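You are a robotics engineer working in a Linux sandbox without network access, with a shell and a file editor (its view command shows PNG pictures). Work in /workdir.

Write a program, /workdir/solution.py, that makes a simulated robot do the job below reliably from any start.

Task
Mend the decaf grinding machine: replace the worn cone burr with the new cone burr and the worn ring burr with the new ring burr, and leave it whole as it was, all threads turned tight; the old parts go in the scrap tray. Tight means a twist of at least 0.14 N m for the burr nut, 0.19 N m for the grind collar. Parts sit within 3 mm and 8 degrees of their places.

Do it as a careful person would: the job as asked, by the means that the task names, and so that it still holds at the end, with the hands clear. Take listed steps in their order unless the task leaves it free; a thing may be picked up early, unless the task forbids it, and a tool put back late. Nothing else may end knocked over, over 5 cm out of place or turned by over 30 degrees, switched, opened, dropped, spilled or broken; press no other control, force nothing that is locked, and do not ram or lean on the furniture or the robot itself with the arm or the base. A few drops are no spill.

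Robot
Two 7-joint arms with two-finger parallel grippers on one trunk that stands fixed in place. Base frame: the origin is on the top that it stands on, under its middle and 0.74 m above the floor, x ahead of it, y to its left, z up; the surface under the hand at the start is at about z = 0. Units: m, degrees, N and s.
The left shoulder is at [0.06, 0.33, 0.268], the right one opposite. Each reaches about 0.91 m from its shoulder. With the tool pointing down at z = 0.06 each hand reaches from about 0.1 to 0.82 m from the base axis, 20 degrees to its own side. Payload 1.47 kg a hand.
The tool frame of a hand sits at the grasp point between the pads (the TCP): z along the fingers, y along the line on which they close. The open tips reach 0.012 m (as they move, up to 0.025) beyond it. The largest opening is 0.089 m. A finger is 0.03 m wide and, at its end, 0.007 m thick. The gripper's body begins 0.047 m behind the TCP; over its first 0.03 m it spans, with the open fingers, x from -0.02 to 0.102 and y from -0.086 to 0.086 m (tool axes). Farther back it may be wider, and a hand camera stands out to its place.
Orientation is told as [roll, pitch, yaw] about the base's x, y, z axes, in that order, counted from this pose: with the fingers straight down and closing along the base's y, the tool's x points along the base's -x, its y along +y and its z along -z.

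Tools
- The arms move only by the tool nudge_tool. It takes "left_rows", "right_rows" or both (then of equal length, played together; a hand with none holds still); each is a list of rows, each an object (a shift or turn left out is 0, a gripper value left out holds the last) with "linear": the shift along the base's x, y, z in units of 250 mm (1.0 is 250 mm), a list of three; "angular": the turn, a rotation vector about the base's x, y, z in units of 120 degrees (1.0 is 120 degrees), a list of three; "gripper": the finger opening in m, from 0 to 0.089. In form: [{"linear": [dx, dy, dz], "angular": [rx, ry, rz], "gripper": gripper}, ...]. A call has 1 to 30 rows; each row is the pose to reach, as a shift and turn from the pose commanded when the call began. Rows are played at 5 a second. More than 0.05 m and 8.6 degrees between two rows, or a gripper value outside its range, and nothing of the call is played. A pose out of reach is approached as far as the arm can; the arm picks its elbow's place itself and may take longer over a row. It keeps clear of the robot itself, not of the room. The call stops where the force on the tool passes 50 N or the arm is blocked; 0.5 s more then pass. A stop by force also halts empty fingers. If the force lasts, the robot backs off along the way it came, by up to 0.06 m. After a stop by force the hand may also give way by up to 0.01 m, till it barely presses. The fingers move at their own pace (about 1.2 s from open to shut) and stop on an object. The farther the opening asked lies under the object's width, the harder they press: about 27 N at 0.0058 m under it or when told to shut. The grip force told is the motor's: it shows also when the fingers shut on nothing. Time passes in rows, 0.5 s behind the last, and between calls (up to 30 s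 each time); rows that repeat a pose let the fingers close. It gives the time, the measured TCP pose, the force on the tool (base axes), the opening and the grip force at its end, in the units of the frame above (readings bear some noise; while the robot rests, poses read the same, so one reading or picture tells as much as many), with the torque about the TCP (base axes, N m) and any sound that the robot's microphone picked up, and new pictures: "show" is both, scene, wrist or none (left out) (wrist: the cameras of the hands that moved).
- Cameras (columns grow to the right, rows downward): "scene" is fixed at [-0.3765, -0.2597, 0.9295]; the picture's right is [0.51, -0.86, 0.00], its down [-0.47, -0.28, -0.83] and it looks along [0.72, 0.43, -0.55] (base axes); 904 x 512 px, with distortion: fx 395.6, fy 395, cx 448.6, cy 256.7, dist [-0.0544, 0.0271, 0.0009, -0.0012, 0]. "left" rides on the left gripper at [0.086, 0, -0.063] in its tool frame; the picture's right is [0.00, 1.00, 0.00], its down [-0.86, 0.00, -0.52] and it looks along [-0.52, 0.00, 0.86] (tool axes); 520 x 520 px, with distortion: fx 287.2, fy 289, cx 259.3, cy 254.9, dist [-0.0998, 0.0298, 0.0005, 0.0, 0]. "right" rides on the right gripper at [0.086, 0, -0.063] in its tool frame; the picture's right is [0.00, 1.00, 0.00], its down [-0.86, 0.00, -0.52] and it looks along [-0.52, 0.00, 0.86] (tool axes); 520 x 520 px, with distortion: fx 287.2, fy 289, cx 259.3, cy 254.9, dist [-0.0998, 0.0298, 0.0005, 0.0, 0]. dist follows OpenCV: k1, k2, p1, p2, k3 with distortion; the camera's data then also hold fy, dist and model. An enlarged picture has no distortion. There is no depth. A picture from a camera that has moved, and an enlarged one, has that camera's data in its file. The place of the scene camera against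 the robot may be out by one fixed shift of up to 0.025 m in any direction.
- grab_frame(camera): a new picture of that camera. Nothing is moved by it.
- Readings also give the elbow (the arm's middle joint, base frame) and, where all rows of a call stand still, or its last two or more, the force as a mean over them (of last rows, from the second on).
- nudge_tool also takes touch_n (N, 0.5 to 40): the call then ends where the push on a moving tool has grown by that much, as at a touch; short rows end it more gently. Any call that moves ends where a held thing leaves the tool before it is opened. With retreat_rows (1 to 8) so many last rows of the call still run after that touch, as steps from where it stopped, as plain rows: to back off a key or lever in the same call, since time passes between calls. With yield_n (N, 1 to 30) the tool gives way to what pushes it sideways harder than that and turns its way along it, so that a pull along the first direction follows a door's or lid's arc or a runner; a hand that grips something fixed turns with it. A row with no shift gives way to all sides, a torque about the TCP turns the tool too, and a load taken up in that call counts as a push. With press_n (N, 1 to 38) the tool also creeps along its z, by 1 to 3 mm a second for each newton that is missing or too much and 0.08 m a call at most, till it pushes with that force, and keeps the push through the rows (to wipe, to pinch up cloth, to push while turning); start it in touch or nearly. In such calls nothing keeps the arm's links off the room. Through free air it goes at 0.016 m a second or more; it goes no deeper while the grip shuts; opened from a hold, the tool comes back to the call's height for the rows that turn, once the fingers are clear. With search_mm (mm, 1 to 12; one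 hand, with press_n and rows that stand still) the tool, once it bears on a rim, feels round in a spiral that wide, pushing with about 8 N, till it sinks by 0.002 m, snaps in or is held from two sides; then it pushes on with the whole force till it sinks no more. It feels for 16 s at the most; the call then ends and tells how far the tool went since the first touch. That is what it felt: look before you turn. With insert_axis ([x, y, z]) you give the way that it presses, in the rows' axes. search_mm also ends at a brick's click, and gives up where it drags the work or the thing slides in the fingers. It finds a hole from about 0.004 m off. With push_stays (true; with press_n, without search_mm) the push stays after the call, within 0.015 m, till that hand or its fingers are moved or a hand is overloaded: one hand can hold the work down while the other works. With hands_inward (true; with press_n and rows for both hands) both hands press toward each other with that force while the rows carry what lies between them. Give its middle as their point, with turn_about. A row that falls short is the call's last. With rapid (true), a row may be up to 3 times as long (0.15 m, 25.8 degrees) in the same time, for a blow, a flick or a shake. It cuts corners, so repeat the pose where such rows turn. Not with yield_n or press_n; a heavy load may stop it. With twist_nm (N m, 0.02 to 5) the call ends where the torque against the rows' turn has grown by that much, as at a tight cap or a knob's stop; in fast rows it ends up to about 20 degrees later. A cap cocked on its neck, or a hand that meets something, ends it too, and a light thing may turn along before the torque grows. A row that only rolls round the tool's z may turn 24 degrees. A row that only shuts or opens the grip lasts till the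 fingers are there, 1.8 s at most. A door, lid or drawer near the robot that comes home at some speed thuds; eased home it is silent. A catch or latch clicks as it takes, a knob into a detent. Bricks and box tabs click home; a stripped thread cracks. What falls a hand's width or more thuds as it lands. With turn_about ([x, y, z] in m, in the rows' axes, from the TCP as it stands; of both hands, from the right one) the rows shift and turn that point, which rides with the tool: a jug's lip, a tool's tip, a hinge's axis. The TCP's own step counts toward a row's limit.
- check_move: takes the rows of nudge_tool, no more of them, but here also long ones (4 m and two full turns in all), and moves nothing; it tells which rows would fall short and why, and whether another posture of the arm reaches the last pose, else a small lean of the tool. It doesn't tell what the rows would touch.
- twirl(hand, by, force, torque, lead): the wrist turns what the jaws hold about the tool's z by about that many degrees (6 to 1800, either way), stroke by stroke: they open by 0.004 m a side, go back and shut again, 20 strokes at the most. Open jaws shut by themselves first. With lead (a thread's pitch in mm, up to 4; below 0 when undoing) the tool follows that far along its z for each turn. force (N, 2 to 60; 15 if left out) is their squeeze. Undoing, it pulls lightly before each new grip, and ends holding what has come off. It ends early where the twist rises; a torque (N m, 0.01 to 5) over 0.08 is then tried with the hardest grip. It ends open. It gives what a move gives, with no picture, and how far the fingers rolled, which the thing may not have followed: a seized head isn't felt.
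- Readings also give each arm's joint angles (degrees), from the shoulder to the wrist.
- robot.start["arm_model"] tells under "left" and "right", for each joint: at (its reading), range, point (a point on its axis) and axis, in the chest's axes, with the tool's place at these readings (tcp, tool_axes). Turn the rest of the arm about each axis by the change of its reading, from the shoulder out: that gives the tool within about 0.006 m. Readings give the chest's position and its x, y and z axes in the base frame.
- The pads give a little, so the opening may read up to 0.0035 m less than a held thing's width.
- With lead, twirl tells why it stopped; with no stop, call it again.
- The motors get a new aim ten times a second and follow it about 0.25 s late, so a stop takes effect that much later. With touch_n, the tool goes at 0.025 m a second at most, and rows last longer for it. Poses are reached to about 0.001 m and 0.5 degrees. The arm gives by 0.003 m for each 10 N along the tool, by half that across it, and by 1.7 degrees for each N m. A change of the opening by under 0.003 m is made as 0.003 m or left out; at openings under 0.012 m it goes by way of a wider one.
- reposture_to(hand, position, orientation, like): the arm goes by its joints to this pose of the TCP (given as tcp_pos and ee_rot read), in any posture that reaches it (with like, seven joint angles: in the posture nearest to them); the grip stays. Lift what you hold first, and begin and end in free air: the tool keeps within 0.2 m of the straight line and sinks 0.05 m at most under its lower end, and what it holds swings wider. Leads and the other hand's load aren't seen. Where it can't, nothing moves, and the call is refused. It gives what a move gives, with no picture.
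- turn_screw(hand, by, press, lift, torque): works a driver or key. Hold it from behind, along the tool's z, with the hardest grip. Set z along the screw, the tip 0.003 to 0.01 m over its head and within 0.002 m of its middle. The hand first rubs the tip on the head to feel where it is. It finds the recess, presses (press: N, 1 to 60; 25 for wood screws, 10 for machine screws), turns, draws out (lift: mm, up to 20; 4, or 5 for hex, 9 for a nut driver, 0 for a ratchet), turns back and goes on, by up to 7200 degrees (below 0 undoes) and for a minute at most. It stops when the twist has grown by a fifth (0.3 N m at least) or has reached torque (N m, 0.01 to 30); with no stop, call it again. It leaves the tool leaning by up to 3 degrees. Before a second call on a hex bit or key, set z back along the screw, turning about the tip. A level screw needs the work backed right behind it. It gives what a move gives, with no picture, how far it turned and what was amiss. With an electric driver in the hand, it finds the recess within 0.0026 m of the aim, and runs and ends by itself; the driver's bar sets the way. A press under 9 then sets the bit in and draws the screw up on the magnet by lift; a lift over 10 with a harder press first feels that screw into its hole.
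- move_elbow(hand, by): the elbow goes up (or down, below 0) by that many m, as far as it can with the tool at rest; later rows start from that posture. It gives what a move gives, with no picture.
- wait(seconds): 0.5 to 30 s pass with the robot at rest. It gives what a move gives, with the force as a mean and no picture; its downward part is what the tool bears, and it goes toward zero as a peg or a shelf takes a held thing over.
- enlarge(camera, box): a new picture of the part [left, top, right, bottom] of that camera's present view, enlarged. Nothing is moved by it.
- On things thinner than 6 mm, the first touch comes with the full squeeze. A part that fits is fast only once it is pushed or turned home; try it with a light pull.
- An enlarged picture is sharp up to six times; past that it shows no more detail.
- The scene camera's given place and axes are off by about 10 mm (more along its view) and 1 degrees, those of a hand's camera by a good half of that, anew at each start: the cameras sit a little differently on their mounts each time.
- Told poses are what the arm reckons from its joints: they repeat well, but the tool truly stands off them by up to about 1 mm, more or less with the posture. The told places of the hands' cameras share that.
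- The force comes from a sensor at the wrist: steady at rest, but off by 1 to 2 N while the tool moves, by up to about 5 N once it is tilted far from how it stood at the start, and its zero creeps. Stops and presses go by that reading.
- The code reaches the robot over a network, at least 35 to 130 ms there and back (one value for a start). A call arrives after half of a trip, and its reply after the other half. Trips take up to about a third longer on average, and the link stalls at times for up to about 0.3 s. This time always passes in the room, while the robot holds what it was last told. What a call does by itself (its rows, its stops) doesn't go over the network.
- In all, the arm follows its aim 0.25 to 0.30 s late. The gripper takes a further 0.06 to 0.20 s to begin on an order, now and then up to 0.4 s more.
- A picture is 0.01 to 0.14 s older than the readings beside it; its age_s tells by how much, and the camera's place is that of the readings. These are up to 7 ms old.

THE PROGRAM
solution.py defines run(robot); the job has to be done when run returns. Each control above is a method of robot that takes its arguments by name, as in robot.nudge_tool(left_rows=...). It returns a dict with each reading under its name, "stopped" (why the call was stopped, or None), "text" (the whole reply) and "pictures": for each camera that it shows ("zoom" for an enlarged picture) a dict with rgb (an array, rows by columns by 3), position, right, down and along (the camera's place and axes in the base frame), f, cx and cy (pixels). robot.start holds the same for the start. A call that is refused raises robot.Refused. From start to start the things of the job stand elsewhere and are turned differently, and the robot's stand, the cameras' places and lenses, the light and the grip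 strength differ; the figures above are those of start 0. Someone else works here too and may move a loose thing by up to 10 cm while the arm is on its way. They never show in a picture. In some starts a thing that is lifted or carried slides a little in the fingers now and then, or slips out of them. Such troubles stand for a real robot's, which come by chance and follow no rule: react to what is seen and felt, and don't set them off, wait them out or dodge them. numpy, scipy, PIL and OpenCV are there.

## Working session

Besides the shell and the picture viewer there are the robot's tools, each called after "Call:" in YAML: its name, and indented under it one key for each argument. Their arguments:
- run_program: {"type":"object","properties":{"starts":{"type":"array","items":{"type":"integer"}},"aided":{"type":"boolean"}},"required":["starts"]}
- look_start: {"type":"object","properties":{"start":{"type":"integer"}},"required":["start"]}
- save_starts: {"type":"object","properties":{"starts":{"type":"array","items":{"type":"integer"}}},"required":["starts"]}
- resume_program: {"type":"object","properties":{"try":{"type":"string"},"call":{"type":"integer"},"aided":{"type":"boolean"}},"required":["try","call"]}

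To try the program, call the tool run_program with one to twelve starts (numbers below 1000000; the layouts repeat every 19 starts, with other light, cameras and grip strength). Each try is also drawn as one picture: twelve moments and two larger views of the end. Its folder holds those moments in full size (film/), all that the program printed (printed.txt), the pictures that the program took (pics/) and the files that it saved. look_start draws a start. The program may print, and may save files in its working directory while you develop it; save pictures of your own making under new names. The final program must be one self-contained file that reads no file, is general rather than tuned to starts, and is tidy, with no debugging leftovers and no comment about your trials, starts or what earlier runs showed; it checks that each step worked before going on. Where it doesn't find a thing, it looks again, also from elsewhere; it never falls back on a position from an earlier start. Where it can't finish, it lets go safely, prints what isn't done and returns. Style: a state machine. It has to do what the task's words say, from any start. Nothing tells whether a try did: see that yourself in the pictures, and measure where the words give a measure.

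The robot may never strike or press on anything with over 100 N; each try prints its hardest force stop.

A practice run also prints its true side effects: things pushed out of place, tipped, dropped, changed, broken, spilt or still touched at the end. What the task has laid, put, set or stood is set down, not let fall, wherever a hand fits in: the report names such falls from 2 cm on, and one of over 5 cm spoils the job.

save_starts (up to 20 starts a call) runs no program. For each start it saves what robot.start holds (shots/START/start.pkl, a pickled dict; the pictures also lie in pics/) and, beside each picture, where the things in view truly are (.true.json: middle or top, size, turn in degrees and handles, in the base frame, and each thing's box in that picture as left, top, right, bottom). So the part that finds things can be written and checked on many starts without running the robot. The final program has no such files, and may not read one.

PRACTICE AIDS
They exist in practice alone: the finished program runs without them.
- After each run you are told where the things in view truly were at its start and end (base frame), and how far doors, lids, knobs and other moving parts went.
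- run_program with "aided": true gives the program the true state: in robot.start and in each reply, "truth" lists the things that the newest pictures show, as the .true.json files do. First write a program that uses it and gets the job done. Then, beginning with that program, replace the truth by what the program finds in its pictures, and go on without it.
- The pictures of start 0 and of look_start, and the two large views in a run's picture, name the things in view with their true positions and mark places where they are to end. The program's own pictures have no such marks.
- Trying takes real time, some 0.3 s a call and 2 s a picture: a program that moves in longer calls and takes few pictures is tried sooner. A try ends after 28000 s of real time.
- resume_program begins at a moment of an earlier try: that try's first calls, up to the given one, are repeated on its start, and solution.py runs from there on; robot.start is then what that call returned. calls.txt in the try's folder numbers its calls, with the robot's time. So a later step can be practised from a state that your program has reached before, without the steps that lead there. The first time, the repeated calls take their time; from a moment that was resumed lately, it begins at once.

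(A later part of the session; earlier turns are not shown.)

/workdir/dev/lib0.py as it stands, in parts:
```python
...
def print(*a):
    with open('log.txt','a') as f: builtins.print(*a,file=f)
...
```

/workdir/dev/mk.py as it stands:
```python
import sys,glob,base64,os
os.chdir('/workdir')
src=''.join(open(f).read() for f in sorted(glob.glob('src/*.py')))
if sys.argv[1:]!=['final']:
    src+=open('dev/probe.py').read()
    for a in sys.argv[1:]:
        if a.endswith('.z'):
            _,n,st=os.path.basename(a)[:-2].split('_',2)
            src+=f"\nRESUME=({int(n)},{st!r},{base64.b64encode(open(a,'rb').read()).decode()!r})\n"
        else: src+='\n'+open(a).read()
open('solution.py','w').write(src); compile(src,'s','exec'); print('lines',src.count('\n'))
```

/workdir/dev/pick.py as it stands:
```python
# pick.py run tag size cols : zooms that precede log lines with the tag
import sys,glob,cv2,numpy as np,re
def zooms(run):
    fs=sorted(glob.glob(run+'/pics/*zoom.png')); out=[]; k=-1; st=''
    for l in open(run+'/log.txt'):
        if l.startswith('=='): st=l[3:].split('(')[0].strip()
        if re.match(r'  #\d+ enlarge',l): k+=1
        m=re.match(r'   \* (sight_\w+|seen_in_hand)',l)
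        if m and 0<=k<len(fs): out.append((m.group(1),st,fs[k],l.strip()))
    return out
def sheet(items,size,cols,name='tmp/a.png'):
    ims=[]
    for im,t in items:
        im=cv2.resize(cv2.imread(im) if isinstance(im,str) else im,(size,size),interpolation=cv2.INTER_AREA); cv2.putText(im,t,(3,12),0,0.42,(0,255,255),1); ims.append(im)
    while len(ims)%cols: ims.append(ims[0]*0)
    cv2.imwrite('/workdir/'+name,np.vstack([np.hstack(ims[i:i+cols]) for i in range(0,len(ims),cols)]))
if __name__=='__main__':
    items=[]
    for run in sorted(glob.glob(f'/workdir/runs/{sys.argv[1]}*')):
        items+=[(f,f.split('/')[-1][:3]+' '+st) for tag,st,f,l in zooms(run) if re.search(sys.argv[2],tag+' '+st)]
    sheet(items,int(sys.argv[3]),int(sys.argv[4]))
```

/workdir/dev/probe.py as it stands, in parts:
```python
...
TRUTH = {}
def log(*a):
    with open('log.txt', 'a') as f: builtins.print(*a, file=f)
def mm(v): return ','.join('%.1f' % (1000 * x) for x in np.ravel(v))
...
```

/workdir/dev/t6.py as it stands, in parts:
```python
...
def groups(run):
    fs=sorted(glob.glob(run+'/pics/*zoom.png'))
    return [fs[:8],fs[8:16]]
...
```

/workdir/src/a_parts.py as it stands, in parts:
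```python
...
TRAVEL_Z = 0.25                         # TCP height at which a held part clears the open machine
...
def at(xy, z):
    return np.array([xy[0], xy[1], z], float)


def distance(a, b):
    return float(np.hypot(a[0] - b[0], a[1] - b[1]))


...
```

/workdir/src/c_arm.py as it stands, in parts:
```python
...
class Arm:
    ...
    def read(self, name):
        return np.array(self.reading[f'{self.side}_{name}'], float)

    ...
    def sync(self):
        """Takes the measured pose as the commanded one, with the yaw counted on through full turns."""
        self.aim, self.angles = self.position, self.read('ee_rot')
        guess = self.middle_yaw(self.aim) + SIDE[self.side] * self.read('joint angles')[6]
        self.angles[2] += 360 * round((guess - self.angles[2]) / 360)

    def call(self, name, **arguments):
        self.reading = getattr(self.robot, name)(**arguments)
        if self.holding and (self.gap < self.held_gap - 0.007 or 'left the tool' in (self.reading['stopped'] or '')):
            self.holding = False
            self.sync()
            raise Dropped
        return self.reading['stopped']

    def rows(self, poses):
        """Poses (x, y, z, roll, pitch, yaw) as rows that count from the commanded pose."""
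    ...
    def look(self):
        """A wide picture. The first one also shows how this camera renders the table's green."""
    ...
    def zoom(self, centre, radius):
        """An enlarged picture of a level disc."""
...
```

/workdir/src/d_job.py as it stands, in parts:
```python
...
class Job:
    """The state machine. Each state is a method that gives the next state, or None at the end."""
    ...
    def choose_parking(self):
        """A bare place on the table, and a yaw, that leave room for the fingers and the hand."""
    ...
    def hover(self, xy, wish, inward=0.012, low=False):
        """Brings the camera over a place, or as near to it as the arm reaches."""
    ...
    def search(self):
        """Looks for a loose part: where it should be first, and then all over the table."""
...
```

```bash
cd /workdir; grep -E "^(CHK|J )|elbow" runs/027_start21/log.txt | cut -c1-330
```

```text
J [-11.2 -62.    5.7 157.2   4.9  84.7  -8.8] [-0.1689  0.2789  0.452 ]
CHK 247.0,340.0 0.04 180 every row is in reach
CHK 251.0,340.0 0.04 180 every row is in reach
CHK 255.0,340.0 0.04 180 every row is in reach
CHK 260.0,340.0 0.04 180 every row is in reach
CHK 265.0,340.0 0.04 180 every row is in reach
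CHK 251.0,340.0 0.04 90 every row is in reach
CHK 251.0,340.0 0.04 135 every row is in reach
CHK 251.0,340.0 0.04 225 every row is in reach
CHK 251.0,340.0 0.04 270 every row is in reach
  #56 72s move_elbow l {'by': -0.01} p=251.0,339.5,250.4 r=-0.2,0.0,-179.9 F=0.0,-0.2,-0.2 Tz=0.0 g=88.8 
right_elbow: [-0.0139, -0.2251, 0.5371]
J [-21.3 -63.5  12.3 157.   10.8  86.  -16.4] [-0.159   0.233   0.4451]
CHK 251.0,340.0 0.04 180 every row is in reach
CHK 240.0,340.0 0.04 180 every row is in reach
  #59 73s move_elbow l {'by': -0.02} p=250.9,339.5,250.3 r=-0.2,0.0,-179.8 F=0.2,-0.5,0.3 Tz=0.0 g=88.8 
right_elbow: [-0.0139, -0.2251, 0.5371]
J [-34.7 -66.8  20.3 156.3  18.5  89.1 -26.5] [-0.1349  0.1731  0.4291]
CHK 251.0,340.0 0.04 180 every row is in reach
CHK 240.0,340.0 0.04 180 every row is in reach
  #62 74s move_elbow l {'by': -0.03} p=251.1,339.5,250.4 r=-0.2,0.0,-179.9 F=0.0,0.0,0.0 Tz=0.0 g=88.8 
right_elbow: [-0.0139, -0.2251, 0.5371]
J [-47.7 -71.8  27.1 155.4  25.6  93.9 -36.7] [-0.0998  0.1191  0.4042]
CHK 251.0,340.0 0.04 180 every row is in reach
CHK 240.0,340.0 0.04 180 every row is in reach
J [ 46.3 -85.  -66.1 176.  -65.6  86.6  42.4] [-0.1059  0.573   0.315 ]
J [ 62.4 -75.9 -28.1 143.4 -28.9 108.2  44.9] [-0.0441  0.583   0.3841]
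J [ 75.2 -47.  -15.3 136.8 -11.1  89.1  64.7] [0.0271 0.507  0.5049]
J [ 66.7 -74.8 -31.3 109.3 -43.3 133.5  24.3] [-0.0219  0.5899  0.388 ]
```

```bash
cd /workdir; cat > dev/x1.py <<'E'
def EXPERIMENT(j):
    def go():
        arm = j.arm
        def chk(xy, z, yaw):
            t = j.robot.check_move(right_rows=arm.rows(np.array([np.r_[at(xy, 0.25), 0, 0, yaw], np.r_[at(xy, z), 0, 0, yaw]])))['text']
            log('CHK', mm(xy), z, yaw, t[:330])
        xy = np.array([0.251, -0.285])
        j.hover(np.array([0.251, -0.31]), arm.yaw, 0.07)
        def all_():
            log('J', arm.read('joint angles'), arm.read('elbow'), arm.aim)
            for x in (0.24, 0.251, 0.26, 0.27):
                chk([x, -0.285], 0.04, -180)
            chk([0.251, -0.335], 0.04, -180)
        all_()
        arm.call('move_elbow', hand='right', by=0.2); arm.sync(); all_()
        arm.go(at([0.32, -0.285], 0.25), -180); all_()
        arm.call('move_elbow', hand='right', by=0.2); arm.sync(); all_()
        arm.go(at([0.26, -0.45], 0.25), -180); all_()
    return go
E
python3 dev/mk.py runs/026_start21/snap_125_set_down.z dev/x1.py
```

```text
lines 1192
```

Call:
resume_program:
  try: "026_start21"
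  call: 125
  aided: true

```text
start 21: the program ran to its end; ended at 214 s after 31 calls; force stops 0; side effects: burr ring worn is still touched; picture: runs/028_start21/film.png
truly, at the start (base frame, m): decaf grinder middle [0.199, 0.12, 0.087], turned -51.0 degrees; new cone burr middle [0.251, 0.408, 0.018], turned -90.0 degrees; new ring burr middle [0.251, 0.34, 0.017], turned -90.0 degrees; dose hopper middle [0.216, 0.134, 0.197], turned -51.0 degrees; hopper lid middle [0.216, 0.134, 0.233], turned -51.0 degrees; catch cup middle [0.165, 0.093, 0.042], turned -51.0 degrees; grind collar middle [0.216, 0.134, 0.161], turned -51.0 degrees; burr scrap tray top [0.251, -0.31, 0.006], turned -90.0 degrees; burr change leaflet middle [0.54, -0.184, 0.293], turned -91.0 degrees; cupping bowl middle [0.73, 0.01, 0.191], turned -90.0 degrees; cupping bowl middle [0.73, 0.115, 0.191], turned -90.0 degrees; bench brush middle [0.7, -0.18, 0.167], turned -82.0 degrees; spares tray middle [0.251, 0.37, 0.008], turned -90.0 degrees
truly, at the end (base frame, m): decaf grinder middle [0.199, 0.12, 0.087], turned -51.0 degrees; new cone burr middle [0.251, 0.408, 0.018], turned -90.0 degrees; new ring burr middle [0.251, 0.34, 0.017], turned -90.0 degrees; dose hopper middle [0.185, -0.097, 0.03], turned -113.0 degrees; hopper lid middle [0.185, -0.097, 0.066], turned -113.0 degrees; catch cup middle [0.165, 0.093, 0.042], turned -51.0 degrees; burr nut middle [0.216, 0.134, 0.172], turned -51.0 degrees; grind collar middle [0.264, -0.032, 0.018], turned 137.0 degrees; worn cone burr middle [0.216, 0.134, 0.152], turned -51.0 degrees; worn ring burr middle [0.26, -0.45, 0.226], turned -53.0 degrees; burr scrap tray top [0.251, -0.31, 0.006],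 turned -90.0 degrees; red napkin middle [0.214, -0.533, 0.018], its own corners [[0.147, -0.449, 0.005], [0.126, -0.61, 0.005], [0.306, -0.593, 0.005], [0.274, -0.449, 0.005]], 33% lying open; linen basket middle [0.216, -0.535, 0.018], turned -90.0 degrees; scrap tray middle [0.251, -0.31, 0.013], turned -90.0 degrees; burr change leaflet middle [0.54, -0.184, 0.293], turned -91.0 degrees; orange t-shirt middle [0.263, 0.604, 0.036], its own corners (two of the hem, then the upper outer ends) [[0.208, 0.522, 0.006], [0.199, 0.688, 0.013], [0.236, 0.655, 0.015], [0.259, 0.573, 0.005]], the middle of its top edge [0.272, 0.664, 0.009], 19% lying open
```

```bash
cd /workdir; grep -E "^(CHK|J )" runs/028_start21/log.txt | cut -c1-260
```

```text
J [-120.1   73.3  149.7  154.4  -29.5   95.8  167. ] [-0.0508 -0.5749  0.3957] [ 0.25642875 -0.30131177  0.25      ]
CHK 240.0,-285.0 0.04 -180 right hand would fall short: row 2 (row 2: the arm would meet the robot's body; short by 0.092 m and 0.0 degrees; another posture of the arm reaches the last pose)
CHK 251.0,-285.0 0.04 -180 right hand would fall short: row 2 (row 2: the arm would meet the robot's body; short by 0.083 m and 0.0 degrees; another posture of the arm reaches the last pose)
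CHK 260.0,-285.0 0.04 -180 right hand would fall short: row 2 (row 2: the arm would meet the robot's body; short by 0.073 m and 0.0 degrees; another posture of the arm reaches the last pose)
CHK 270.0,-285.0 0.04 -180 right hand would fall short: row 2 (row 2: the arm would meet the robot's body; short by 0.063 m and 0.0 degrees; another posture of the arm reaches the last pose)
CHK 251.0,-335.0 0.04 -180 right hand would fall short: row 2 (row 2: the arm would meet the robot's body; short by 0.088 m and 0.0 degrees; another posture of the arm reaches the last pose)
J [-153.3   61.6  168.   156.5  -11.    84.6  141.8] [-0.144  -0.4451  0.452 ] [ 0.2559 -0.3008  0.2497]
CHK 240.0,-285.0 0.04 -180 right hand would fall short: row 2 (row 2: the arm would meet the robot's body; short by 0.095 m and 0.0 degrees; another posture of the arm reaches the last pose)
CHK 251.0,-285.0 0.04 -180 right hand would fall short: row 2 (row 2: the arm would meet the robot's body; short by 0.073 m and 0.0 degrees; another posture of the arm reaches the last pose)
CHK 260.0,-285.0 0.04 -180 right hand would fall short: row 2 (row 2: the arm would meet the robot's body; short by 0.063 m and 0.0 degrees; another posture of the arm reaches the last pose)
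CHK 270.0,-285.0 0.04 -180 right hand would fall short: row 2 (row 2: the arm would meet the robot's body; short by 0.052 m and 0.0 degrees; another posture of the arm reaches the last pose)
CHK 251.0,-335.0 0.04 -180 right hand would fall short: row 2 (row 2: the arm would meet the robot's body; short by 0.088 m and 0.0 degrees; another posture of the arm reaches the last pose)
J [-106.4   65.3  137.5  145.9  -37.9   91.9   51.4] [ 0.024  -0.5799  0.4261] [ 0.32  -0.285  0.25 ]
CHK 240.0,-285.0 0.04 -180 right hand would fall short: row 2 (row 2: the arm would meet the robot's body; short by 0.063 m and 0.0 degrees; another posture of the arm reaches the last pose)
CHK 251.0,-285.0 0.04 -180 right hand would fall short: row 2 (row 2: the arm would meet the robot's body; short by 0.053 m and 0.0 degrees; another posture of the arm reaches the last pose)
CHK 260.0,-285.0 0.04 -180 right hand would fall short: row 2 (row 2: the arm would meet the robot's body; short by 0.041 m and 0.0 degrees; another posture of the arm reaches the last pose)
CHK 270.0,-285.0 0.04 -180 every row is in reach
CHK 251.0,-335.0 0.04 -180 right hand would fall short: row 2 (row 2: the arm would meet the robot's body; short by 0.091 m and 0.0 degrees; another posture of the arm reaches the last pose)
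J [-154.5   44.2  167.8  149.1   -8.9   74.8   19.1] [-0.0859 -0.4118  0.5141] [ 0.3203 -0.2852  0.2501]
CHK 240.0,-285.0 0.04 -180 right hand would fall short: row 2 (row 2: the arm would meet the robot's body; short by 0.053 m and 0.0 degrees; another posture of the arm reaches the last pose)
CHK 251.0,-285.0 0.04 -180 right hand would fall short: row 2 (row 2: the arm would meet the robot's body; short by 0.038 m and 0.0 degrees; another posture of the arm reaches the last pose)
CHK 260.0,-285.0 0.04 -180 right hand would fall short: row 2 (row 2: the arm would meet the robot's body; short by 0.007 m and 0.0 degrees; another posture of the arm reaches the last pose)
CHK 270.0,-285.0 0.04 -180 every row is in reach
CHK 251.0,-335.0 0.04 -180 right hand would fall short: row 2 (row 2: the arm would meet the robot's body; short by 0.05 m and 0.0 degrees; another posture of the arm reaches the last pose)
J [-151.7   69.6  142.6  149.9  -34.9   94.3   10.6] [-0.1542 -0.481   0.409 ] [ 0.26 -0.45  0.25]
CHK 240.0,-285.0 0.04 -180 right hand would fall short: row 2 (row 2: the arm would meet the robot's body; short by 0.062 m and 0.0 degrees; another posture of the arm reaches the last pose)
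CHK 251.0,-285.0 0.04 -180 right hand would fall short: row 2 (row 2: the arm would meet the robot's body; short by 0.039 m and 0.0 degrees; another posture of the arm reaches the last pose)
CHK 260.0,-285.0 0.04 -180 right hand would fall short: row 2 (row 2: the arm would meet the robot's body; short by 0.009 m and 0.0 degrees; another posture of the arm reaches the last pose)
CHK 270.0,-285.0 0.04 -180 every row is in reach
CHK 251.0,-335.0 0.04 -180 right hand would fall short: row 2 (row 2: the arm would meet the robot's body; short by 0.062 m and 0.0 degrees; another posture of the arm reaches the last pose)
```

```bash
cd /workdir; cat > dev/x_drop.py <<'E'
import random
def _drop(j):
    arm, part = j.arm, j.part
    rnd = random.Random(int(j.axis[0] * 1e6) + len(j.steps))
    if j.goal == 'scrap': xy, yaw = j.map.trays['scrap'].xy, arm.yaw
    else: xy, yaw = j.choose_parking()
    way = (xy - j.axis) / distance(xy, j.axis)
    d = rnd.uniform(0.0, 0.07)
    step = rnd.uniform(0.008, 0.025)
    poses = np.array([np.r_[at(j.axis + way * (d + step * k), TRAVEL_Z), 0, 0, arm.yaw] for k in range(-int(d / step), 4)])
    rows = arm.rows(poses)
    for r in rows[-4:]: r['gripper'] = min(part.width + 0.006, 0.089)
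    arm.holding = False
    arm.call('nudge_tool', right_rows=rows); arm.sync()
    arm.call('wait', hand='right', seconds=2) if False else j.robot.wait(seconds=2)
    arm.go(at(arm.aim, 0.33), grip=0.089)
    j.robot.grab_frame(camera='scene')
    arm.look()
    name = part.name.replace('hopper', 'dose hopper')
    t = TRUTH[name]; c = np.array(t['centre'])
    part.place, part.xy = 'loose', c[:2]
    if c[2] > -0.05:
        keep = j.parts['hopper'].place; j.parts['hopper'].place = 'machine'
        j.hover(c[:2], arm.yaw); arm.look(); t = TRUTH[name]; c = np.array(t['centre'])
        arm.zoom(c, 0.05); j.parts['hopper'].place = keep
    log('DROP', name, 'd=%.0f step=%.0f' % (d * 1000, step * 1000), 'at', mm(c), 'dist %.0f' % (1000 * distance(c, j.axis)), 'tilt', t['tilt'], 'lid' if name == 'dose hopper' else '', TRUTH['hopper lid']['centre'] if name == 'dose hopper' else '')
    log('   * sight_drop', name)
    if c[2] > 0.1 and distance(c, j.axis) < 0.035 + part.radius or len(j.steps) == 6: return None
    return j.step_done
_drop.__name__ = 'set_down'
_real = Job.set_down
def _pick(j):
    return _real(j) if j.part.name == 'hopper' and int(j.axis[0] * 1e6) % 3 else _drop(j)
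Job.set_down = _pick
E
python3 dev/mk.py dev/x_drop.py
```

```text
lines 1205
```

Call:
run_program:
  starts: [0,3,4,5,6,7,8,9]
  aided: true

```text
start 0: the program ran to its end; ended at 331 s after 208 calls; force stops 0; side effects: burr collar on the floor; burr ring worn was dropped, not set down; burr cone worn was dropped, not set down; picture: runs/029_start0/film.png
truly, at the start (base frame, m): decaf grinder middle [0.281, 0.038, 0.087], turned -42.0 degrees; new cone burr middle [0.301, 0.38, 0.018], turned -87.0 degrees; new ring burr middle [0.304, 0.312, 0.017], turned -87.0 degrees; dose hopper middle [0.295, 0.055, 0.197], turned -42.0 degrees; hopper lid middle [0.295, 0.055, 0.233], turned -42.0 degrees; catch cup middle [0.251, 0.005, 0.042], turned -42.0 degrees; grind collar middle [0.295, 0.055, 0.161], turned -42.0 degrees; burr scrap tray top [0.302, -0.285, 0.006], turned -79.0 degrees; burr change leaflet middle [0.595, -0.054, 0.293], turned -92.0 degrees
truly, at the end (base frame, m): decaf grinder middle [0.281, 0.038, 0.087], turned -42.0 degrees; new cone burr middle [0.301, 0.38, 0.018], turned -87.0 degrees; new ring burr middle [0.304, 0.312, 0.017], turned -87.0 degrees; dose hopper middle [0.2, -0.144, 0.03], turned -120.0 degrees; hopper lid middle [0.2, -0.143, 0.066], turned -120.0 degrees; catch cup middle [0.251, 0.005, 0.042], turned -42.0 degrees; burr nut middle [0.125, 0.074, 0.01], turned 172.0 degrees; worn cone burr middle [0.296, 0.055, 0.152], turned -49.0 degrees; worn ring burr middle [0.363, 0.007, 0.023], turned 107.0 degrees; burr scrap tray top [0.302, -0.285, 0.006], turned -79.0 degrees; burr change leaflet middle [0.595, -0.054, 0.293], turned -92.0 degrees; orange t-shirt middle [0.313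, 0.604, 0.036], its own corners (two of the hem, then the upper outer ends) [[0.258, 0.522, 0.006], [0.25, 0.688, 0.013], [0.287, 0.655, 0.015], [0.309, 0.573, 0.005]], the middle of its top edge [0.322, 0.664, 0.009], 19% lying open; spares tray middle [0.303, 0.342, 0.008], turned -87.0 degrees; laundry basket middle [0.306, 0.598, 0.023], turned -90.0 degrees

start 3: the program ran to its end; ended at 177 s after 122 calls; force stops 0; side effects: burr ring worn was dropped, not set down; picture: runs/029_start3/film.png
truly, at the start (base frame, m): decaf grinder middle [0.212, 0.159, 0.087], turned -96.0 degrees; new cone burr middle [0.301, 0.408, 0.018], turned -90.0 degrees; new ring burr middle [0.301, 0.34, 0.017], turned -90.0 degrees; dose hopper middle [0.234, 0.157, 0.197], turned -96.0 degrees; hopper lid middle [0.234, 0.157, 0.233], turned -96.0 degrees; catch cup middle [0.168, 0.163, 0.042], turned -96.0 degrees; grind collar middle [0.234, 0.157, 0.161], turned -96.0 degrees; burr scrap tray top [0.304, -0.335, 0.006], turned -95.0 degrees; burr change leaflet middle [0.564, -0.177, 0.293], turned -95.0 degrees; orange t-shirt middle [0.313, 0.604, 0.036], its own corners (two of the hem, then the upper outer ends) [[0.258, 0.522, 0.006], [0.249, 0.688, 0.013], [0.286, 0.655, 0.015], [0.309, 0.573, 0.005]], the middle of its top edge [0.322, 0.664, 0.009], 19% lying open; laundry basket middle [0.306, 0.598, 0.023], turned -90.0 degrees; spares tray middle [0.301, 0.37, 0.008], turned -90.0 degrees
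truly, at the end (base frame, m):

start 4: the program ran to its end; ended at 166 s after 109 calls; force stops 0; side effects: none; picture: runs/029_start4/film.png
truly, at the start (base frame, m): decaf grinder middle [0.219, 0.095, 0.087], turned -126.0 degrees; new cone burr middle [0.301, 0.458, 0.018], turned -90.0 degrees; new ring burr middle [0.301, 0.39, 0.017], turned -90.0 degrees; dose hopper middle [0.236, 0.082, 0.197], turned -126.0 degrees; hopper lid middle [0.236, 0.082, 0.233], turned -126.0 degrees; catch cup middle [0.183, 0.121, 0.042], turned -126.0 degrees; grind collar middle [0.236, 0.082, 0.161], turned -126.0 degrees; burr scrap tray top [0.301, -0.242, 0.006], turned -104.0 degrees; burr change leaflet middle [0.58, -0.051, 0.293], turned -88.0 degrees
truly, at the end (base frame, m): decaf grinder middle [0.219, 0.095, 0.087], turned -126.0 degrees; new cone burr middle [0.301, 0.458, 0.018], turned -90.0 degrees; new ring burr middle [0.301, 0.39, 0.017], turned -90.0 degrees; dose hopper middle [0.168, -0.111, 0.03], turned 177.0 degrees; hopper lid middle [0.168, -0.112, 0.066], turned 177.0 degrees; catch cup middle [0.183, 0.121, 0.042], turned -126.0 degrees; burr nut middle [0.236, 0.082, 0.172], turned -126.0 degrees; grind collar middle [0.237, 0.09, 0.168], turned -90.0 degrees; worn cone burr middle [0.236, 0.082, 0.152], turned -126.0 degrees; worn ring burr middle [0.236, 0.082, 0.151], turned -126.0 degrees; burr scrap tray top [0.301, -0.242, 0.006], turned -104.0 degrees; burr change leaflet middle [0.58, -0.051, 0.293], turned -88.0 degrees; orange t-shirt middle [0.313, 0.654, 0.036], its own corners (two of the hem, then the upper outer ends) [[0.258, 0.572, 0.006], [0.249, 0.738, 0.013], [0.286, 0.705, 0.015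], [0.309, 0.623, 0.005]], the middle of its top edge [0.322, 0.714, 0.009], 19% lying open; spares tray middle [0.301, 0.42, 0.008], turned -90.0 degrees; laundry basket middle [0.306, 0.648, 0.023], turned -90.0 degrees

start 5: the program ran to its end; ended at 167 s after 109 calls; force stops 0; side effects: none; picture: runs/029_start5/film.png
truly, at the start (base frame, m): decaf grinder middle [0.249, -0.013, 0.087], turned -103.0 degrees; new cone burr middle [0.301, 0.308, 0.018], turned -90.0 degrees; new ring burr middle [0.301, 0.24, 0.017], turned -90.0 degrees; dose hopper middle [0.271, -0.017, 0.197], turned -103.0 degrees; hopper lid middle [0.271, -0.017, 0.233], turned -103.0 degrees; catch cup middle [0.206, -0.003, 0.042], turned -103.0 degrees; grind collar middle [0.271, -0.017, 0.161], turned -103.0 degrees; burr scrap tray top [0.302, -0.333, 0.006], turned -124.0 degrees; burr change leaflet middle [0.599, -0.283, 0.293], turned -90.0 degrees
truly, at the end (base frame, m): decaf grinder middle [0.249, -0.013, 0.087], turned -103.0 degrees; new cone burr middle [0.301, 0.308, 0.018], turned -90.0 degrees; new ring burr middle [0.301, 0.24, 0.017], turned -90.0 degrees; dose hopper middle [0.24, -0.169, 0.03], turned 167.0 degrees; hopper lid middle [0.24, -0.169, 0.066], turned 167.0 degrees; catch cup middle [0.206, -0.003, 0.042], turned -103.0 degrees; burr nut middle [0.271, -0.017, 0.172], turned -103.0 degrees; grind collar middle [0.271, -0.017, 0.167], turned -58.0 degrees; worn cone burr middle [0.271, -0.017, 0.152], turned -103.0 degrees; worn ring burr middle [0.27, -0.017, 0.151], turned -103.0 degrees; burr scrap tray top [0.302, -0.333, 0.006], turned -124.0 degrees; orange t-shirt middle [0.313, 0.504, 0.036], its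 own corners (two of the hem, then the upper outer ends) [[0.258, 0.422, 0.006], [0.249, 0.588, 0.013], [0.286, 0.555, 0.015], [0.309, 0.473, 0.005]], the middle of its top edge [0.322, 0.564, 0.009], 19% lying open; burr change leaflet middle [0.599, -0.283, 0.293], turned -90.0 degrees; spares tray middle [0.301, 0.27, 0.008], turned -90.0 degrees; laundry basket middle [0.306, 0.498, 0.023], turned -90.0 degrees

start 6: the program ran to its end; ended at 168 s after 109 calls; force stops 0; side effects: none; picture: runs/029_start6/film.png
truly, at the start (base frame, m): decaf grinder middle [0.155, 0.068, 0.087], turned -81.0 degrees; new cone burr middle [0.301, 0.408, 0.018], turned -90.0 degrees; new ring burr middle [0.301, 0.34, 0.017], turned -90.0 degrees; dose hopper middle [0.177, 0.071, 0.197], turned -81.0 degrees; hopper lid middle [0.177, 0.071, 0.233], turned -81.0 degrees; catch cup middle [0.111, 0.061, 0.042], turned -81.0 degrees; grind collar middle [0.177, 0.071, 0.161], turned -81.0 degrees; burr scrap tray top [0.303, -0.281, 0.006], turned -79.0 degrees; burr change leaflet middle [0.56, -0.141, 0.293], turned -87.0 degrees
truly, at the end (base frame, m): decaf grinder middle [0.155, 0.068, 0.087], turned -81.0 degrees; new cone burr middle [0.301, 0.408, 0.018], turned -90.0 degrees; new ring burr middle [0.301, 0.34, 0.017], turned -90.0 degrees; dose hopper middle [0.224, -0.095, 0.03], turned -159.0 degrees; hopper lid middle [0.224, -0.095, 0.066], turned -159.0 degrees; catch cup middle [0.111, 0.061, 0.042], turned -81.0 degrees; burr nut middle [0.177, 0.071, 0.172], turned -81.0 degrees; grind collar middle [0.184, 0.063, 0.169], turned -31.0 degrees; worn cone burr middle [0.177, 0.071, 0.152], turned -81.0 degrees; worn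 ring burr middle [0.177, 0.071, 0.151], turned -77.0 degrees; burr scrap tray top [0.303, -0.281, 0.006], turned -79.0 degrees; burr change leaflet middle [0.56, -0.141, 0.293], turned -87.0 degrees; orange t-shirt middle [0.313, 0.604, 0.036], its own corners (two of the hem, then the upper outer ends) [[0.258, 0.522, 0.006], [0.249, 0.688, 0.013], [0.286, 0.655, 0.015], [0.309, 0.573, 0.005]], the middle of its top edge [0.322, 0.664, 0.009], 19% lying open; spares tray middle [0.301, 0.37, 0.008], turned -90.0 degrees; laundry basket middle [0.306, 0.598, 0.023], turned -90.0 degrees

start 7: the program ran to its end; ended at 322 s after 203 calls; force stops 0; side effects: burr collar on the floor; burr cone worn was dropped, not set down; burr ring worn was dropped, not set down; picture: runs/029_start7/film.png
truly, at the start (base frame, m): decaf grinder middle [0.264, 0.095, 0.087], turned -106.0 degrees; new cone burr middle [0.251, 0.358, 0.018], turned -90.0 degrees; new ring burr middle [0.251, 0.29, 0.017], turned -90.0 degrees; dose hopper middle [0.285, 0.089, 0.197], turned -106.0 degrees; hopper lid middle [0.285, 0.089, 0.233], turned -106.0 degrees; catch cup middle [0.222, 0.107, 0.042], turned -106.0 degrees; grind collar middle [0.285, 0.089, 0.161], turned -106.0 degrees; burr scrap tray top [0.254, -0.374, 0.006], turned -98.0 degrees; burr change leaflet middle [0.543, -0.126, 0.293], turned -90.0 degrees; cupping bowl middle [0.73, 0.065, 0.191], turned -90.0 degrees
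truly, at the end (base frame, m):

start 8: the program ran to its end; ended at 211 s after 145 calls; force stops 0; side effects: none; picture: runs/029_start8/film.png
truly, at the start (base frame, m): decaf grinder middle [0.191, -0.056, 0.087], turned -73.0 degrees; new cone burr middle [0.304, 0.391, 0.018], turned -93.0 degrees; new ring burr middle [0.3, 0.324, 0.017], turned -93.0 degrees; dose hopper middle [0.212, -0.05, 0.197], turned -73.0 degrees; hopper lid middle [0.212, -0.05, 0.233], turned -73.0 degrees; catch cup middle [0.148, -0.069, 0.042], turned -73.0 degrees; grind collar middle [0.212, -0.05, 0.161], turned -73.0 degrees; burr scrap tray top [0.301, -0.348, 0.006], turned -96.0 degrees; burr change leaflet middle [0.573, -0.099, 0.293], turned -96.0 degrees; scrap tray middle [0.301, -0.348, 0.013], turned -96.0 degrees
truly, at the end (base frame, m): decaf grinder middle [0.194, -0.061, 0.087], turned -63.0 degrees; new cone burr middle [0.304, 0.391, 0.018], turned -93.0 degrees; new ring burr middle [0.3, 0.324, 0.017], turned -93.0 degrees; dose hopper middle [0.26, 0.169, 0.03], turned -145.0 degrees; hopper lid middle [0.328, 0.36, 0.03], turned -55.0 degrees; catch cup middle [0.152, -0.077, 0.042], turned -66.0 degrees; burr nut middle [0.214, -0.051, 0.172], turned -63.0 degrees; grind collar middle [0.157, -0.273, 0.018], turned -150.0 degrees; worn cone burr middle [0.214, -0.051, 0.152], turned -63.0 degrees; worn ring burr middle [0.216, -0.057, 0.171], turned -67.0 degrees; burr scrap tray top [0.301, -0.348, 0.006], turned -96.0 degrees; burr change leaflet middle [0.573, -0.099, 0.293], turned -96.0 degrees; scrap tray middle [0.301, -0.348, 0.013], turned -96.0 degrees; orange t-shirt middle [0.313, 0.604, 0.036], its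 own corners (two of the hem, then the upper outer ends) [[0.258, 0.522, 0.006], [0.249, 0.688, 0.013], [0.286, 0.655, 0.015], [0.309, 0.573, 0.005]], the middle of its top edge [0.322, 0.664, 0.009], 19% lying open; laundry basket middle [0.306, 0.598, 0.023], turned -90.0 degrees; spares tray middle [0.302, 0.353, 0.008], turned -93.0 degrees

start 9: the program ran to its end; ended at 165 s after 109 calls; force stops 0; side effects: none; picture: runs/029_start9/film.png
truly, at the start (base frame, m): decaf grinder middle [0.207, -0.002, 0.087], turned -105.0 degrees; new cone burr middle [0.304, 0.46, 0.018], turned -91.0 degrees; new ring burr middle [0.303, 0.392, 0.017], turned -91.0 degrees; dose hopper middle [0.228, -0.007, 0.197], turned -105.0 degrees; hopper lid middle [0.228, -0.007, 0.233], turned -105.0 degrees; catch cup middle [0.165, 0.009, 0.042], turned -105.0 degrees; grind collar middle [0.228, -0.007, 0.161], turned -105.0 degrees; burr scrap tray top [0.304, -0.222, 0.006], turned -82.0 degrees; burr change leaflet middle [0.563, -0.127, 0.293], turned -88.0 degrees; scrap tray middle [0.304, -0.222, 0.013], turned -82.0 degrees; bench brush middle [0.75, -0.13, 0.167], turned -82.0 degrees
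truly, at the end (base frame, m): decaf grinder middle [0.207, -0.002, 0.087], turned -105.0 degrees; new cone burr middle [0.304, 0.46, 0.018], turned -91.0 degrees; new ring burr middle [0.303, 0.392, 0.017], turned -91.0 degrees; dose hopper middle [0.272, 0.167, 0.03], turned -17.0 degrees; hopper lid middle [0.272, 0.167, 0.066], turned -18.0 degrees; catch cup middle [0.165, 0.009, 0.042], turned -105.0 degrees; burr nut middle [0.228, -0.007, 0.172], turned -105.0 degrees; grind collar middle [0.228, 0.0, 0.168], turned -65.0 degrees; worn cone burr middle [0.228, -0.007, 0.152], turned -105.0 degrees; worn ring burr middle [0.229, -0.008, 0.151], turned -105.0 degrees; burr scrap tray top [0.304, -0.222, 0.006], turned -82.0 degrees; burr change leaflet middle [0.563, -0.127, 0.293], turned -88.0 degrees; scrap tray middle [0.304, -0.222, 0.013], turned -82.0 degrees; orange t-shirt middle [0.313, 0.654, 0.036], its own corners (two of the hem, then the upper outer ends) [[0.258, 0.572, 0.006], [0.249, 0.738, 0.013], [0.286, 0.705, 0.015], [0.309, 0.623, 0.005]], the middle of its top edge [0.322, 0.714, 0.009], 19% lying open; spares tray middle [0.303, 0.422, 0.008], turned -91.0 degrees; laundry basket middle [0.306, 0.648, 0.023], turned -90.0 degrees
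```

```bash
cd /workdir; grep -E "^DROP|^!!" runs/029*/log.txt | cut -c6-200
```

```text
029_start0/log.txt:DROP grind collar d=35 step=14 at -331.0,-95.0,-709.0 dist 644 tilt 96  
029_start0/log.txt:DROP worn ring burr d=51 step=18 at 363.0,7.0,23.0 dist 83 tilt 90  
029_start0/log.txt:DROP burr nut d=20 step=22 at 125.0,74.0,10.0 dist 171 tilt 88  
029_start0/log.txt:DROP worn cone burr d=14 step=17 at 296.0,55.0,152.0 dist 1 tilt 0  
029_start3/log.txt:DROP dose hopper d=51 step=18 at 224.0,-13.0,30.0 dist 170 tilt 0 lid [0.297, -0.227, 0.015]
029_start3/log.txt:DROP grind collar d=45 step=12 at 226.0,54.0,22.0 dist 103 tilt 173  
029_start3/log.txt:DROP worn ring burr d=8 step=17 at 233.0,157.0,151.0 dist 2 tilt 0  
029_start4/log.txt:DROP grind collar d=34 step=15 at 237.0,90.0,168.0 dist 8 tilt 21  
029_start5/log.txt:DROP grind collar d=7 step=12 at 271.0,-17.0,167.0 dist 1 tilt 0  
029_start6/log.txt:DROP grind collar d=18 step=20 at 184.0,63.0,169.0 dist 11 tilt 23  
029_start7/log.txt:DROP grind collar d=63 step=21 at 259.0,932.0,-709.0 dist 844 tilt 96  
029_start7/log.txt:DROP worn ring burr d=47 step=21 at 232.0,-36.0,11.0 dist 136 tilt 180  
029_start7/log.txt:DROP burr nut d=19 step=14 at 281.0,-119.0,10.0 dist 207 tilt 88  
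029_start7/log.txt:DROP worn cone burr d=61 step=16 at 285.0,88.0,221.0 dist 0 tilt 0  
029_start8/log.txt:DROP dose hopper d=40 step=24 at 260.0,169.0,30.0 dist 224 tilt 0 lid [0.328, 0.36, 0.03]
029_start8/log.txt:!! Dropped 
029_start8/log.txt:DROP grind collar d=65 step=12 at 157.0,-273.0,18.0 dist 230 tilt 180  
029_start8/log.txt:DROP worn ring burr d=13 step=10 at 216.0,-57.0,171.0 dist 6 tilt 41  
029_start9/log.txt:DROP grind collar d=20 step=8 at 228.0,0.0,168.0 dist 7 tilt 20  
```

```bash
cd /workdir; python3 dev/pick.py 029 sight_drop 260 6
```

```text
(no output)
```

View /workdir/tmp/a.png

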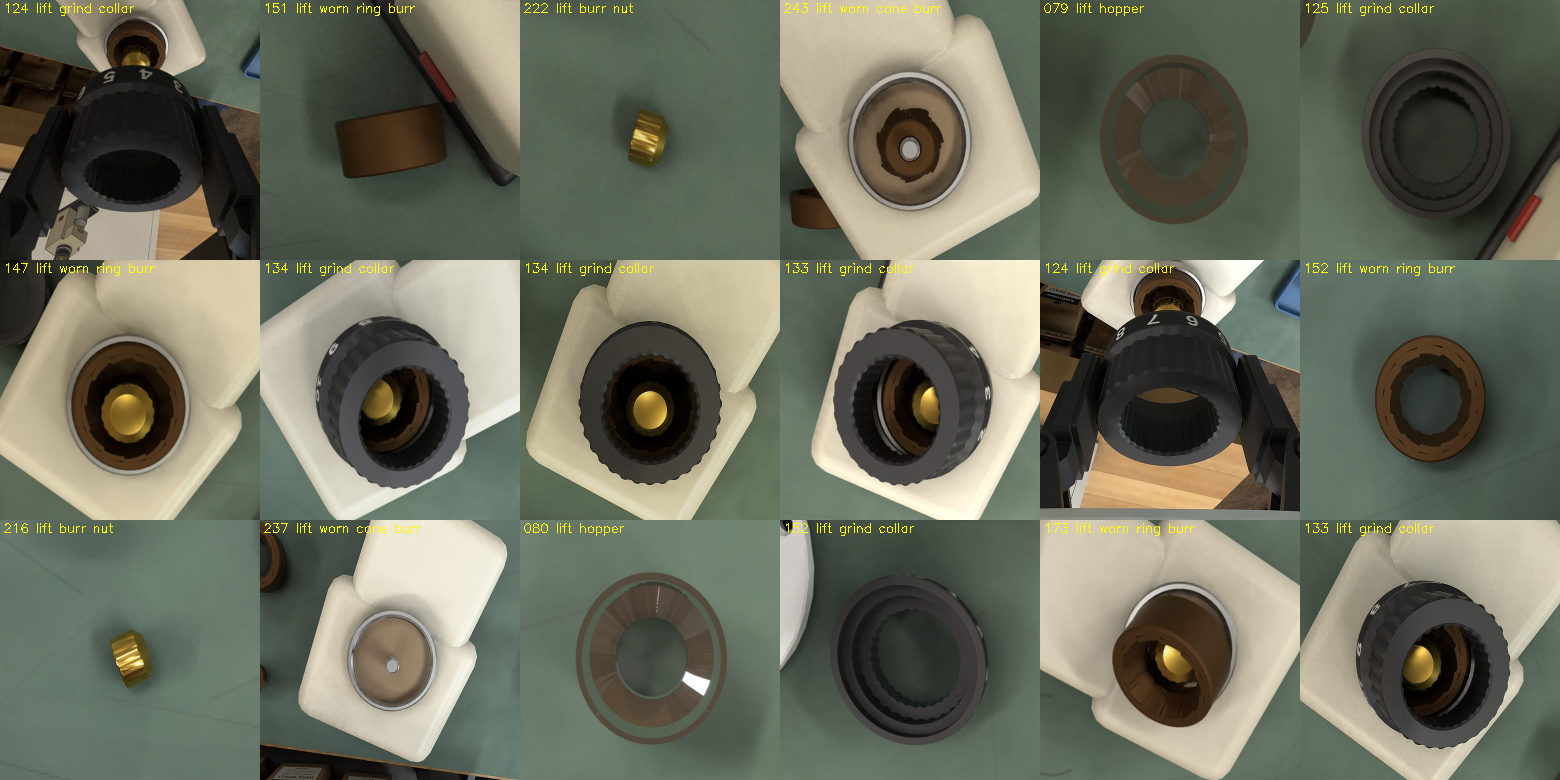

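```bash
cd /workdir; cat > dev/ins.py <<'E'
import re,glob,sys,numpy as np
for f in sorted(glob.glob(f'/workdir/runs/{sys.argv[1]}*/log.txt')):
    st=None; out=[]
    for l in open(f):
        if l.startswith('=='):
            if st and T:
                y=np.radians(T[-1][3]); ax=np.array([[-np.cos(y),-np.sin(y)],[-np.sin(y),np.cos(y)]])
                d=ax@(np.array(T[-1][:2])-A); F=[ax@np.array(t[4][:2]) for t in T]
                out.append(f"{st[:6] if 'new' in st else st.split()[-1][:4]}:{len(T)}({d[0]:+.1f},{d[1]:+.1f})"+(f"F0({F[0][0]:+.1f},{F[0][1]:+.1f})" if len(T)>1 else ''))
            st=l[10:].split('(')[0].strip() if l.startswith('== insert') else None; T=[]
        m=re.search(r'sight_machine.* axis=([-\d.]+),([-\d.]+)',l)
        if m: A=np.array(m.groups(),float)
        m=re.search(r"touch_n.* p=([-\d.]+),([-\d.]+),([-\d.]+) r=\S+,\S+,([-\d.]+) F=(\S+)",l)
        if m and st: T.append([float(x) for x in m.groups()[:4]]+[eval(m.group(5))])
    print(f.split('/')[-2][9:],' '.join(out))
E
python3 dev/ins.py 026; sed -n '/== insert new cone/,/== let_go/p' runs/026_start14/log.txt | grep -E "touch|sight|seen" | cut -c1-150
```

```text
12 
13 new co:7(+0.2,+0.7)F0(-0.4,+0.2) nut:1(+0.6,+0.4) new ri:3(-0.5,+0.3)F0(+0.1,+0.0) coll:1(+0.2,+0.3) hopp:1(+0.1,-0.6)
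14 new co:8(+0.6,+0.0)F0(-0.1,-0.2) new co:5(+0.7,+1.0)F0(+0.1,+0.2) nut:1(-0.0,-0.4) new ri:7(-0.0,-0.7)F0(-0.4,-0.3) new ri:4(-0.3,+1.0)F0(+0.1,+0.3) coll:1(-0.8,+0.0) hopp:5(+0.2,+0.2)F0(+0.4,-0.3)
15 new co:5(+0.3,+1.1)F0(-0.2,+0.6) nut:2(+0.6,-0.1)F0(-0.3,-0.8) new ri:1(+0.1,+1.1) coll:2(+1.2,+0.6)F0(-0.3,-0.7) hopp:1(+0.4,+0.5)
16 new co:2(+0.1,+0.0)F0(+0.0,-0.4) nut:1(-0.4,-0.1) new ri:1(+0.1,-0.4) coll:1(+0.5,-0.0) hopp:1(-0.0,-0.1)
17 new co:2(+0.2,-0.4)F0(+0.4,-0.0) nut:1(-0.1,-0.6) new ri:3(-0.1,-0.1)F0(-0.2,-0.3) coll:1(-0.4,-0.3) hopp:1(+0.1,+0.2)
18 new co:7(+0.2,+1.0)F0(-0.5,-0.1) nut:7(-0.1,-0.1)F0(-0.1,+0.9) nut:7(+0.4,-1.0)F0(+0.8,-0.1) nut:7(-1.1,-0.9)F0(+0.6,+2.2) nut:7(-0.2,-1.2)F0(+0.1,+0.3) nut:1(+0.5,+0.0) nut:7(+1.0,-0.9)F0(+0.4,+2.3)
19 new co:2(-0.1,+0.6)F0(+0.1,-0.2) nut:1(-0.6,+0.1) new ri:1(-1.2,+0.1) coll:1(+0.6,+0.0) hopp:1(-0.1,+0.6)
20 
21 
23 new co:2(-0.3,+0.3)F0(+0.2,+0.7) nut:1(-0.0,+0.3) new ri:5(+0.3,-0.9)F0(-0.2,-0.8) coll:1(-0.3,+0.3) hopp:1(-0.2,+0.3)
24 new co:2(-0.2,+0.3)F0(+0.1,+0.1) nut:1(-0.6,+0.2) new ri:1(+0.7,+0.6) coll:1(+1.2,+0.3) hopp:3(-0.2,-0.3)F0(-0.0,-0.1)
   * sight_machine None axis=214.3,21.3 [true 234.0,92.0,220.0 tilt 0]
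   * seen_in_hand new cone burr 41.3 true x,y=-0.2,-0.0 hold=42.4 tilt=0 believed off=-0.4 hold=41.2
  #261 398s mv l {'touch_n': 3.0} p=214.0,21.0,213.3 r=-0.1,0.1,74.3 F=0.2,0.0,-1.1 Tz=0.0 g=20.3 stopped in row 9 (left hand): TOUCH
  #264 407s mv l {'touch_n': 3.0} p=213.6,20.4,190.1 r=-0.1,0.1,74.3 F=0.3,-0.6,-0.9 Tz=-0.01 g=19.6 
  #265 408s mv l {'touch_n': 3.0} p=213.7,20.5,189.6 r=-0.1,0.1,74.3 F=0.2,-0.3,-0.8 Tz=0.0 g=19.6 stopped in row 2 (left hand): TOUCH
  #268 413s mv l {'touch_n': 3.0} p=214.8,20.4,214.5 r=0.0,-0.3,74.2 F=-0.3,-0.5,0.1 Tz=0.01 g=19.6 stopped in row 8 (left hand): TOUCH
  #271 417s mv l {'touch_n': 3.0} p=213.1,21.2,211.1 r=-0.2,0.2,74.2 F=0.5,-1.1,-0.6 Tz=0.0 g=19.6 stopped in row 10 (left hand): TOUCH
  #274 422s mv l {'touch_n': 3.0} p=215.0,20.8,214.1 r=0.5,0.0,74.2 F=-0.7,-1.0,-0.4 Tz=0.0 g=19.6 stopped in row 8 (left hand): TOUCH
  #277 426s mv l {'touch_n': 3.0} p=213.9,21.5,214.3 r=-0.1,0.0,74.2 F=0.2,-0.9,0.1 Tz=0.01 g=19.6 stopped in row 8 (left hand): TOUCH
  #280 430s mv l {'touch_n': 3.0} p=214.1,20.7,213.9 r=-0.1,-0.1,74.2 F=0.1,-0.2,-0.9 Tz=0.0 g=19.6 stopped in row 9 (left hand): TOUCH
   * sight_machine None axis=214.3,21.1 [true 235.0,95.0,220.0 tilt 2]
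   * seen_in_hand new cone burr 40.8 true x,y=-1.1,0.0 hold=42.3 tilt=2 believed off=-0.4 hold=41.2
  #290 440s mv l {'touch_n': 3.0} p=214.1,20.8,213.2 r=0.1,-0.2,74.7 F=-0.2,-0.1,-0.8 Tz=0.0 g=19.6 stopped in row 8 (left hand): TOUCH
  #293 444s mv l {'touch_n': 3.0} p=214.2,19.5,214.2 r=0.0,0.3,74.7 F=-0.1,0.5,-0.4 Tz=-0.01 g=19.6 stopped in row 7 (left hand): TOUCH
  #296 448s mv l {'touch_n': 3.0} p=214.3,22.3,215.1 r=0.1,0.0,74.7 F=-0.3,-1.0,-0.1 Tz=0.0 g=19.6 stopped in row 8 (left hand): TOUCH
  #299 457s mv l {'touch_n': 3.0} p=213.0,20.5,189.5 r=0.1,-0.1,74.7 F=0.5,-0.2,-0.9 Tz=0.0 g=19.6 
  #300 460s mv l {'touch_n': 3.0} p=213.2,20.7,181.7 r=0.1,-0.1,74.7 F=-0.1,0.4,0.2 Tz=0.0 g=19.6 stopped in row 11 (left hand): TOUCH
```

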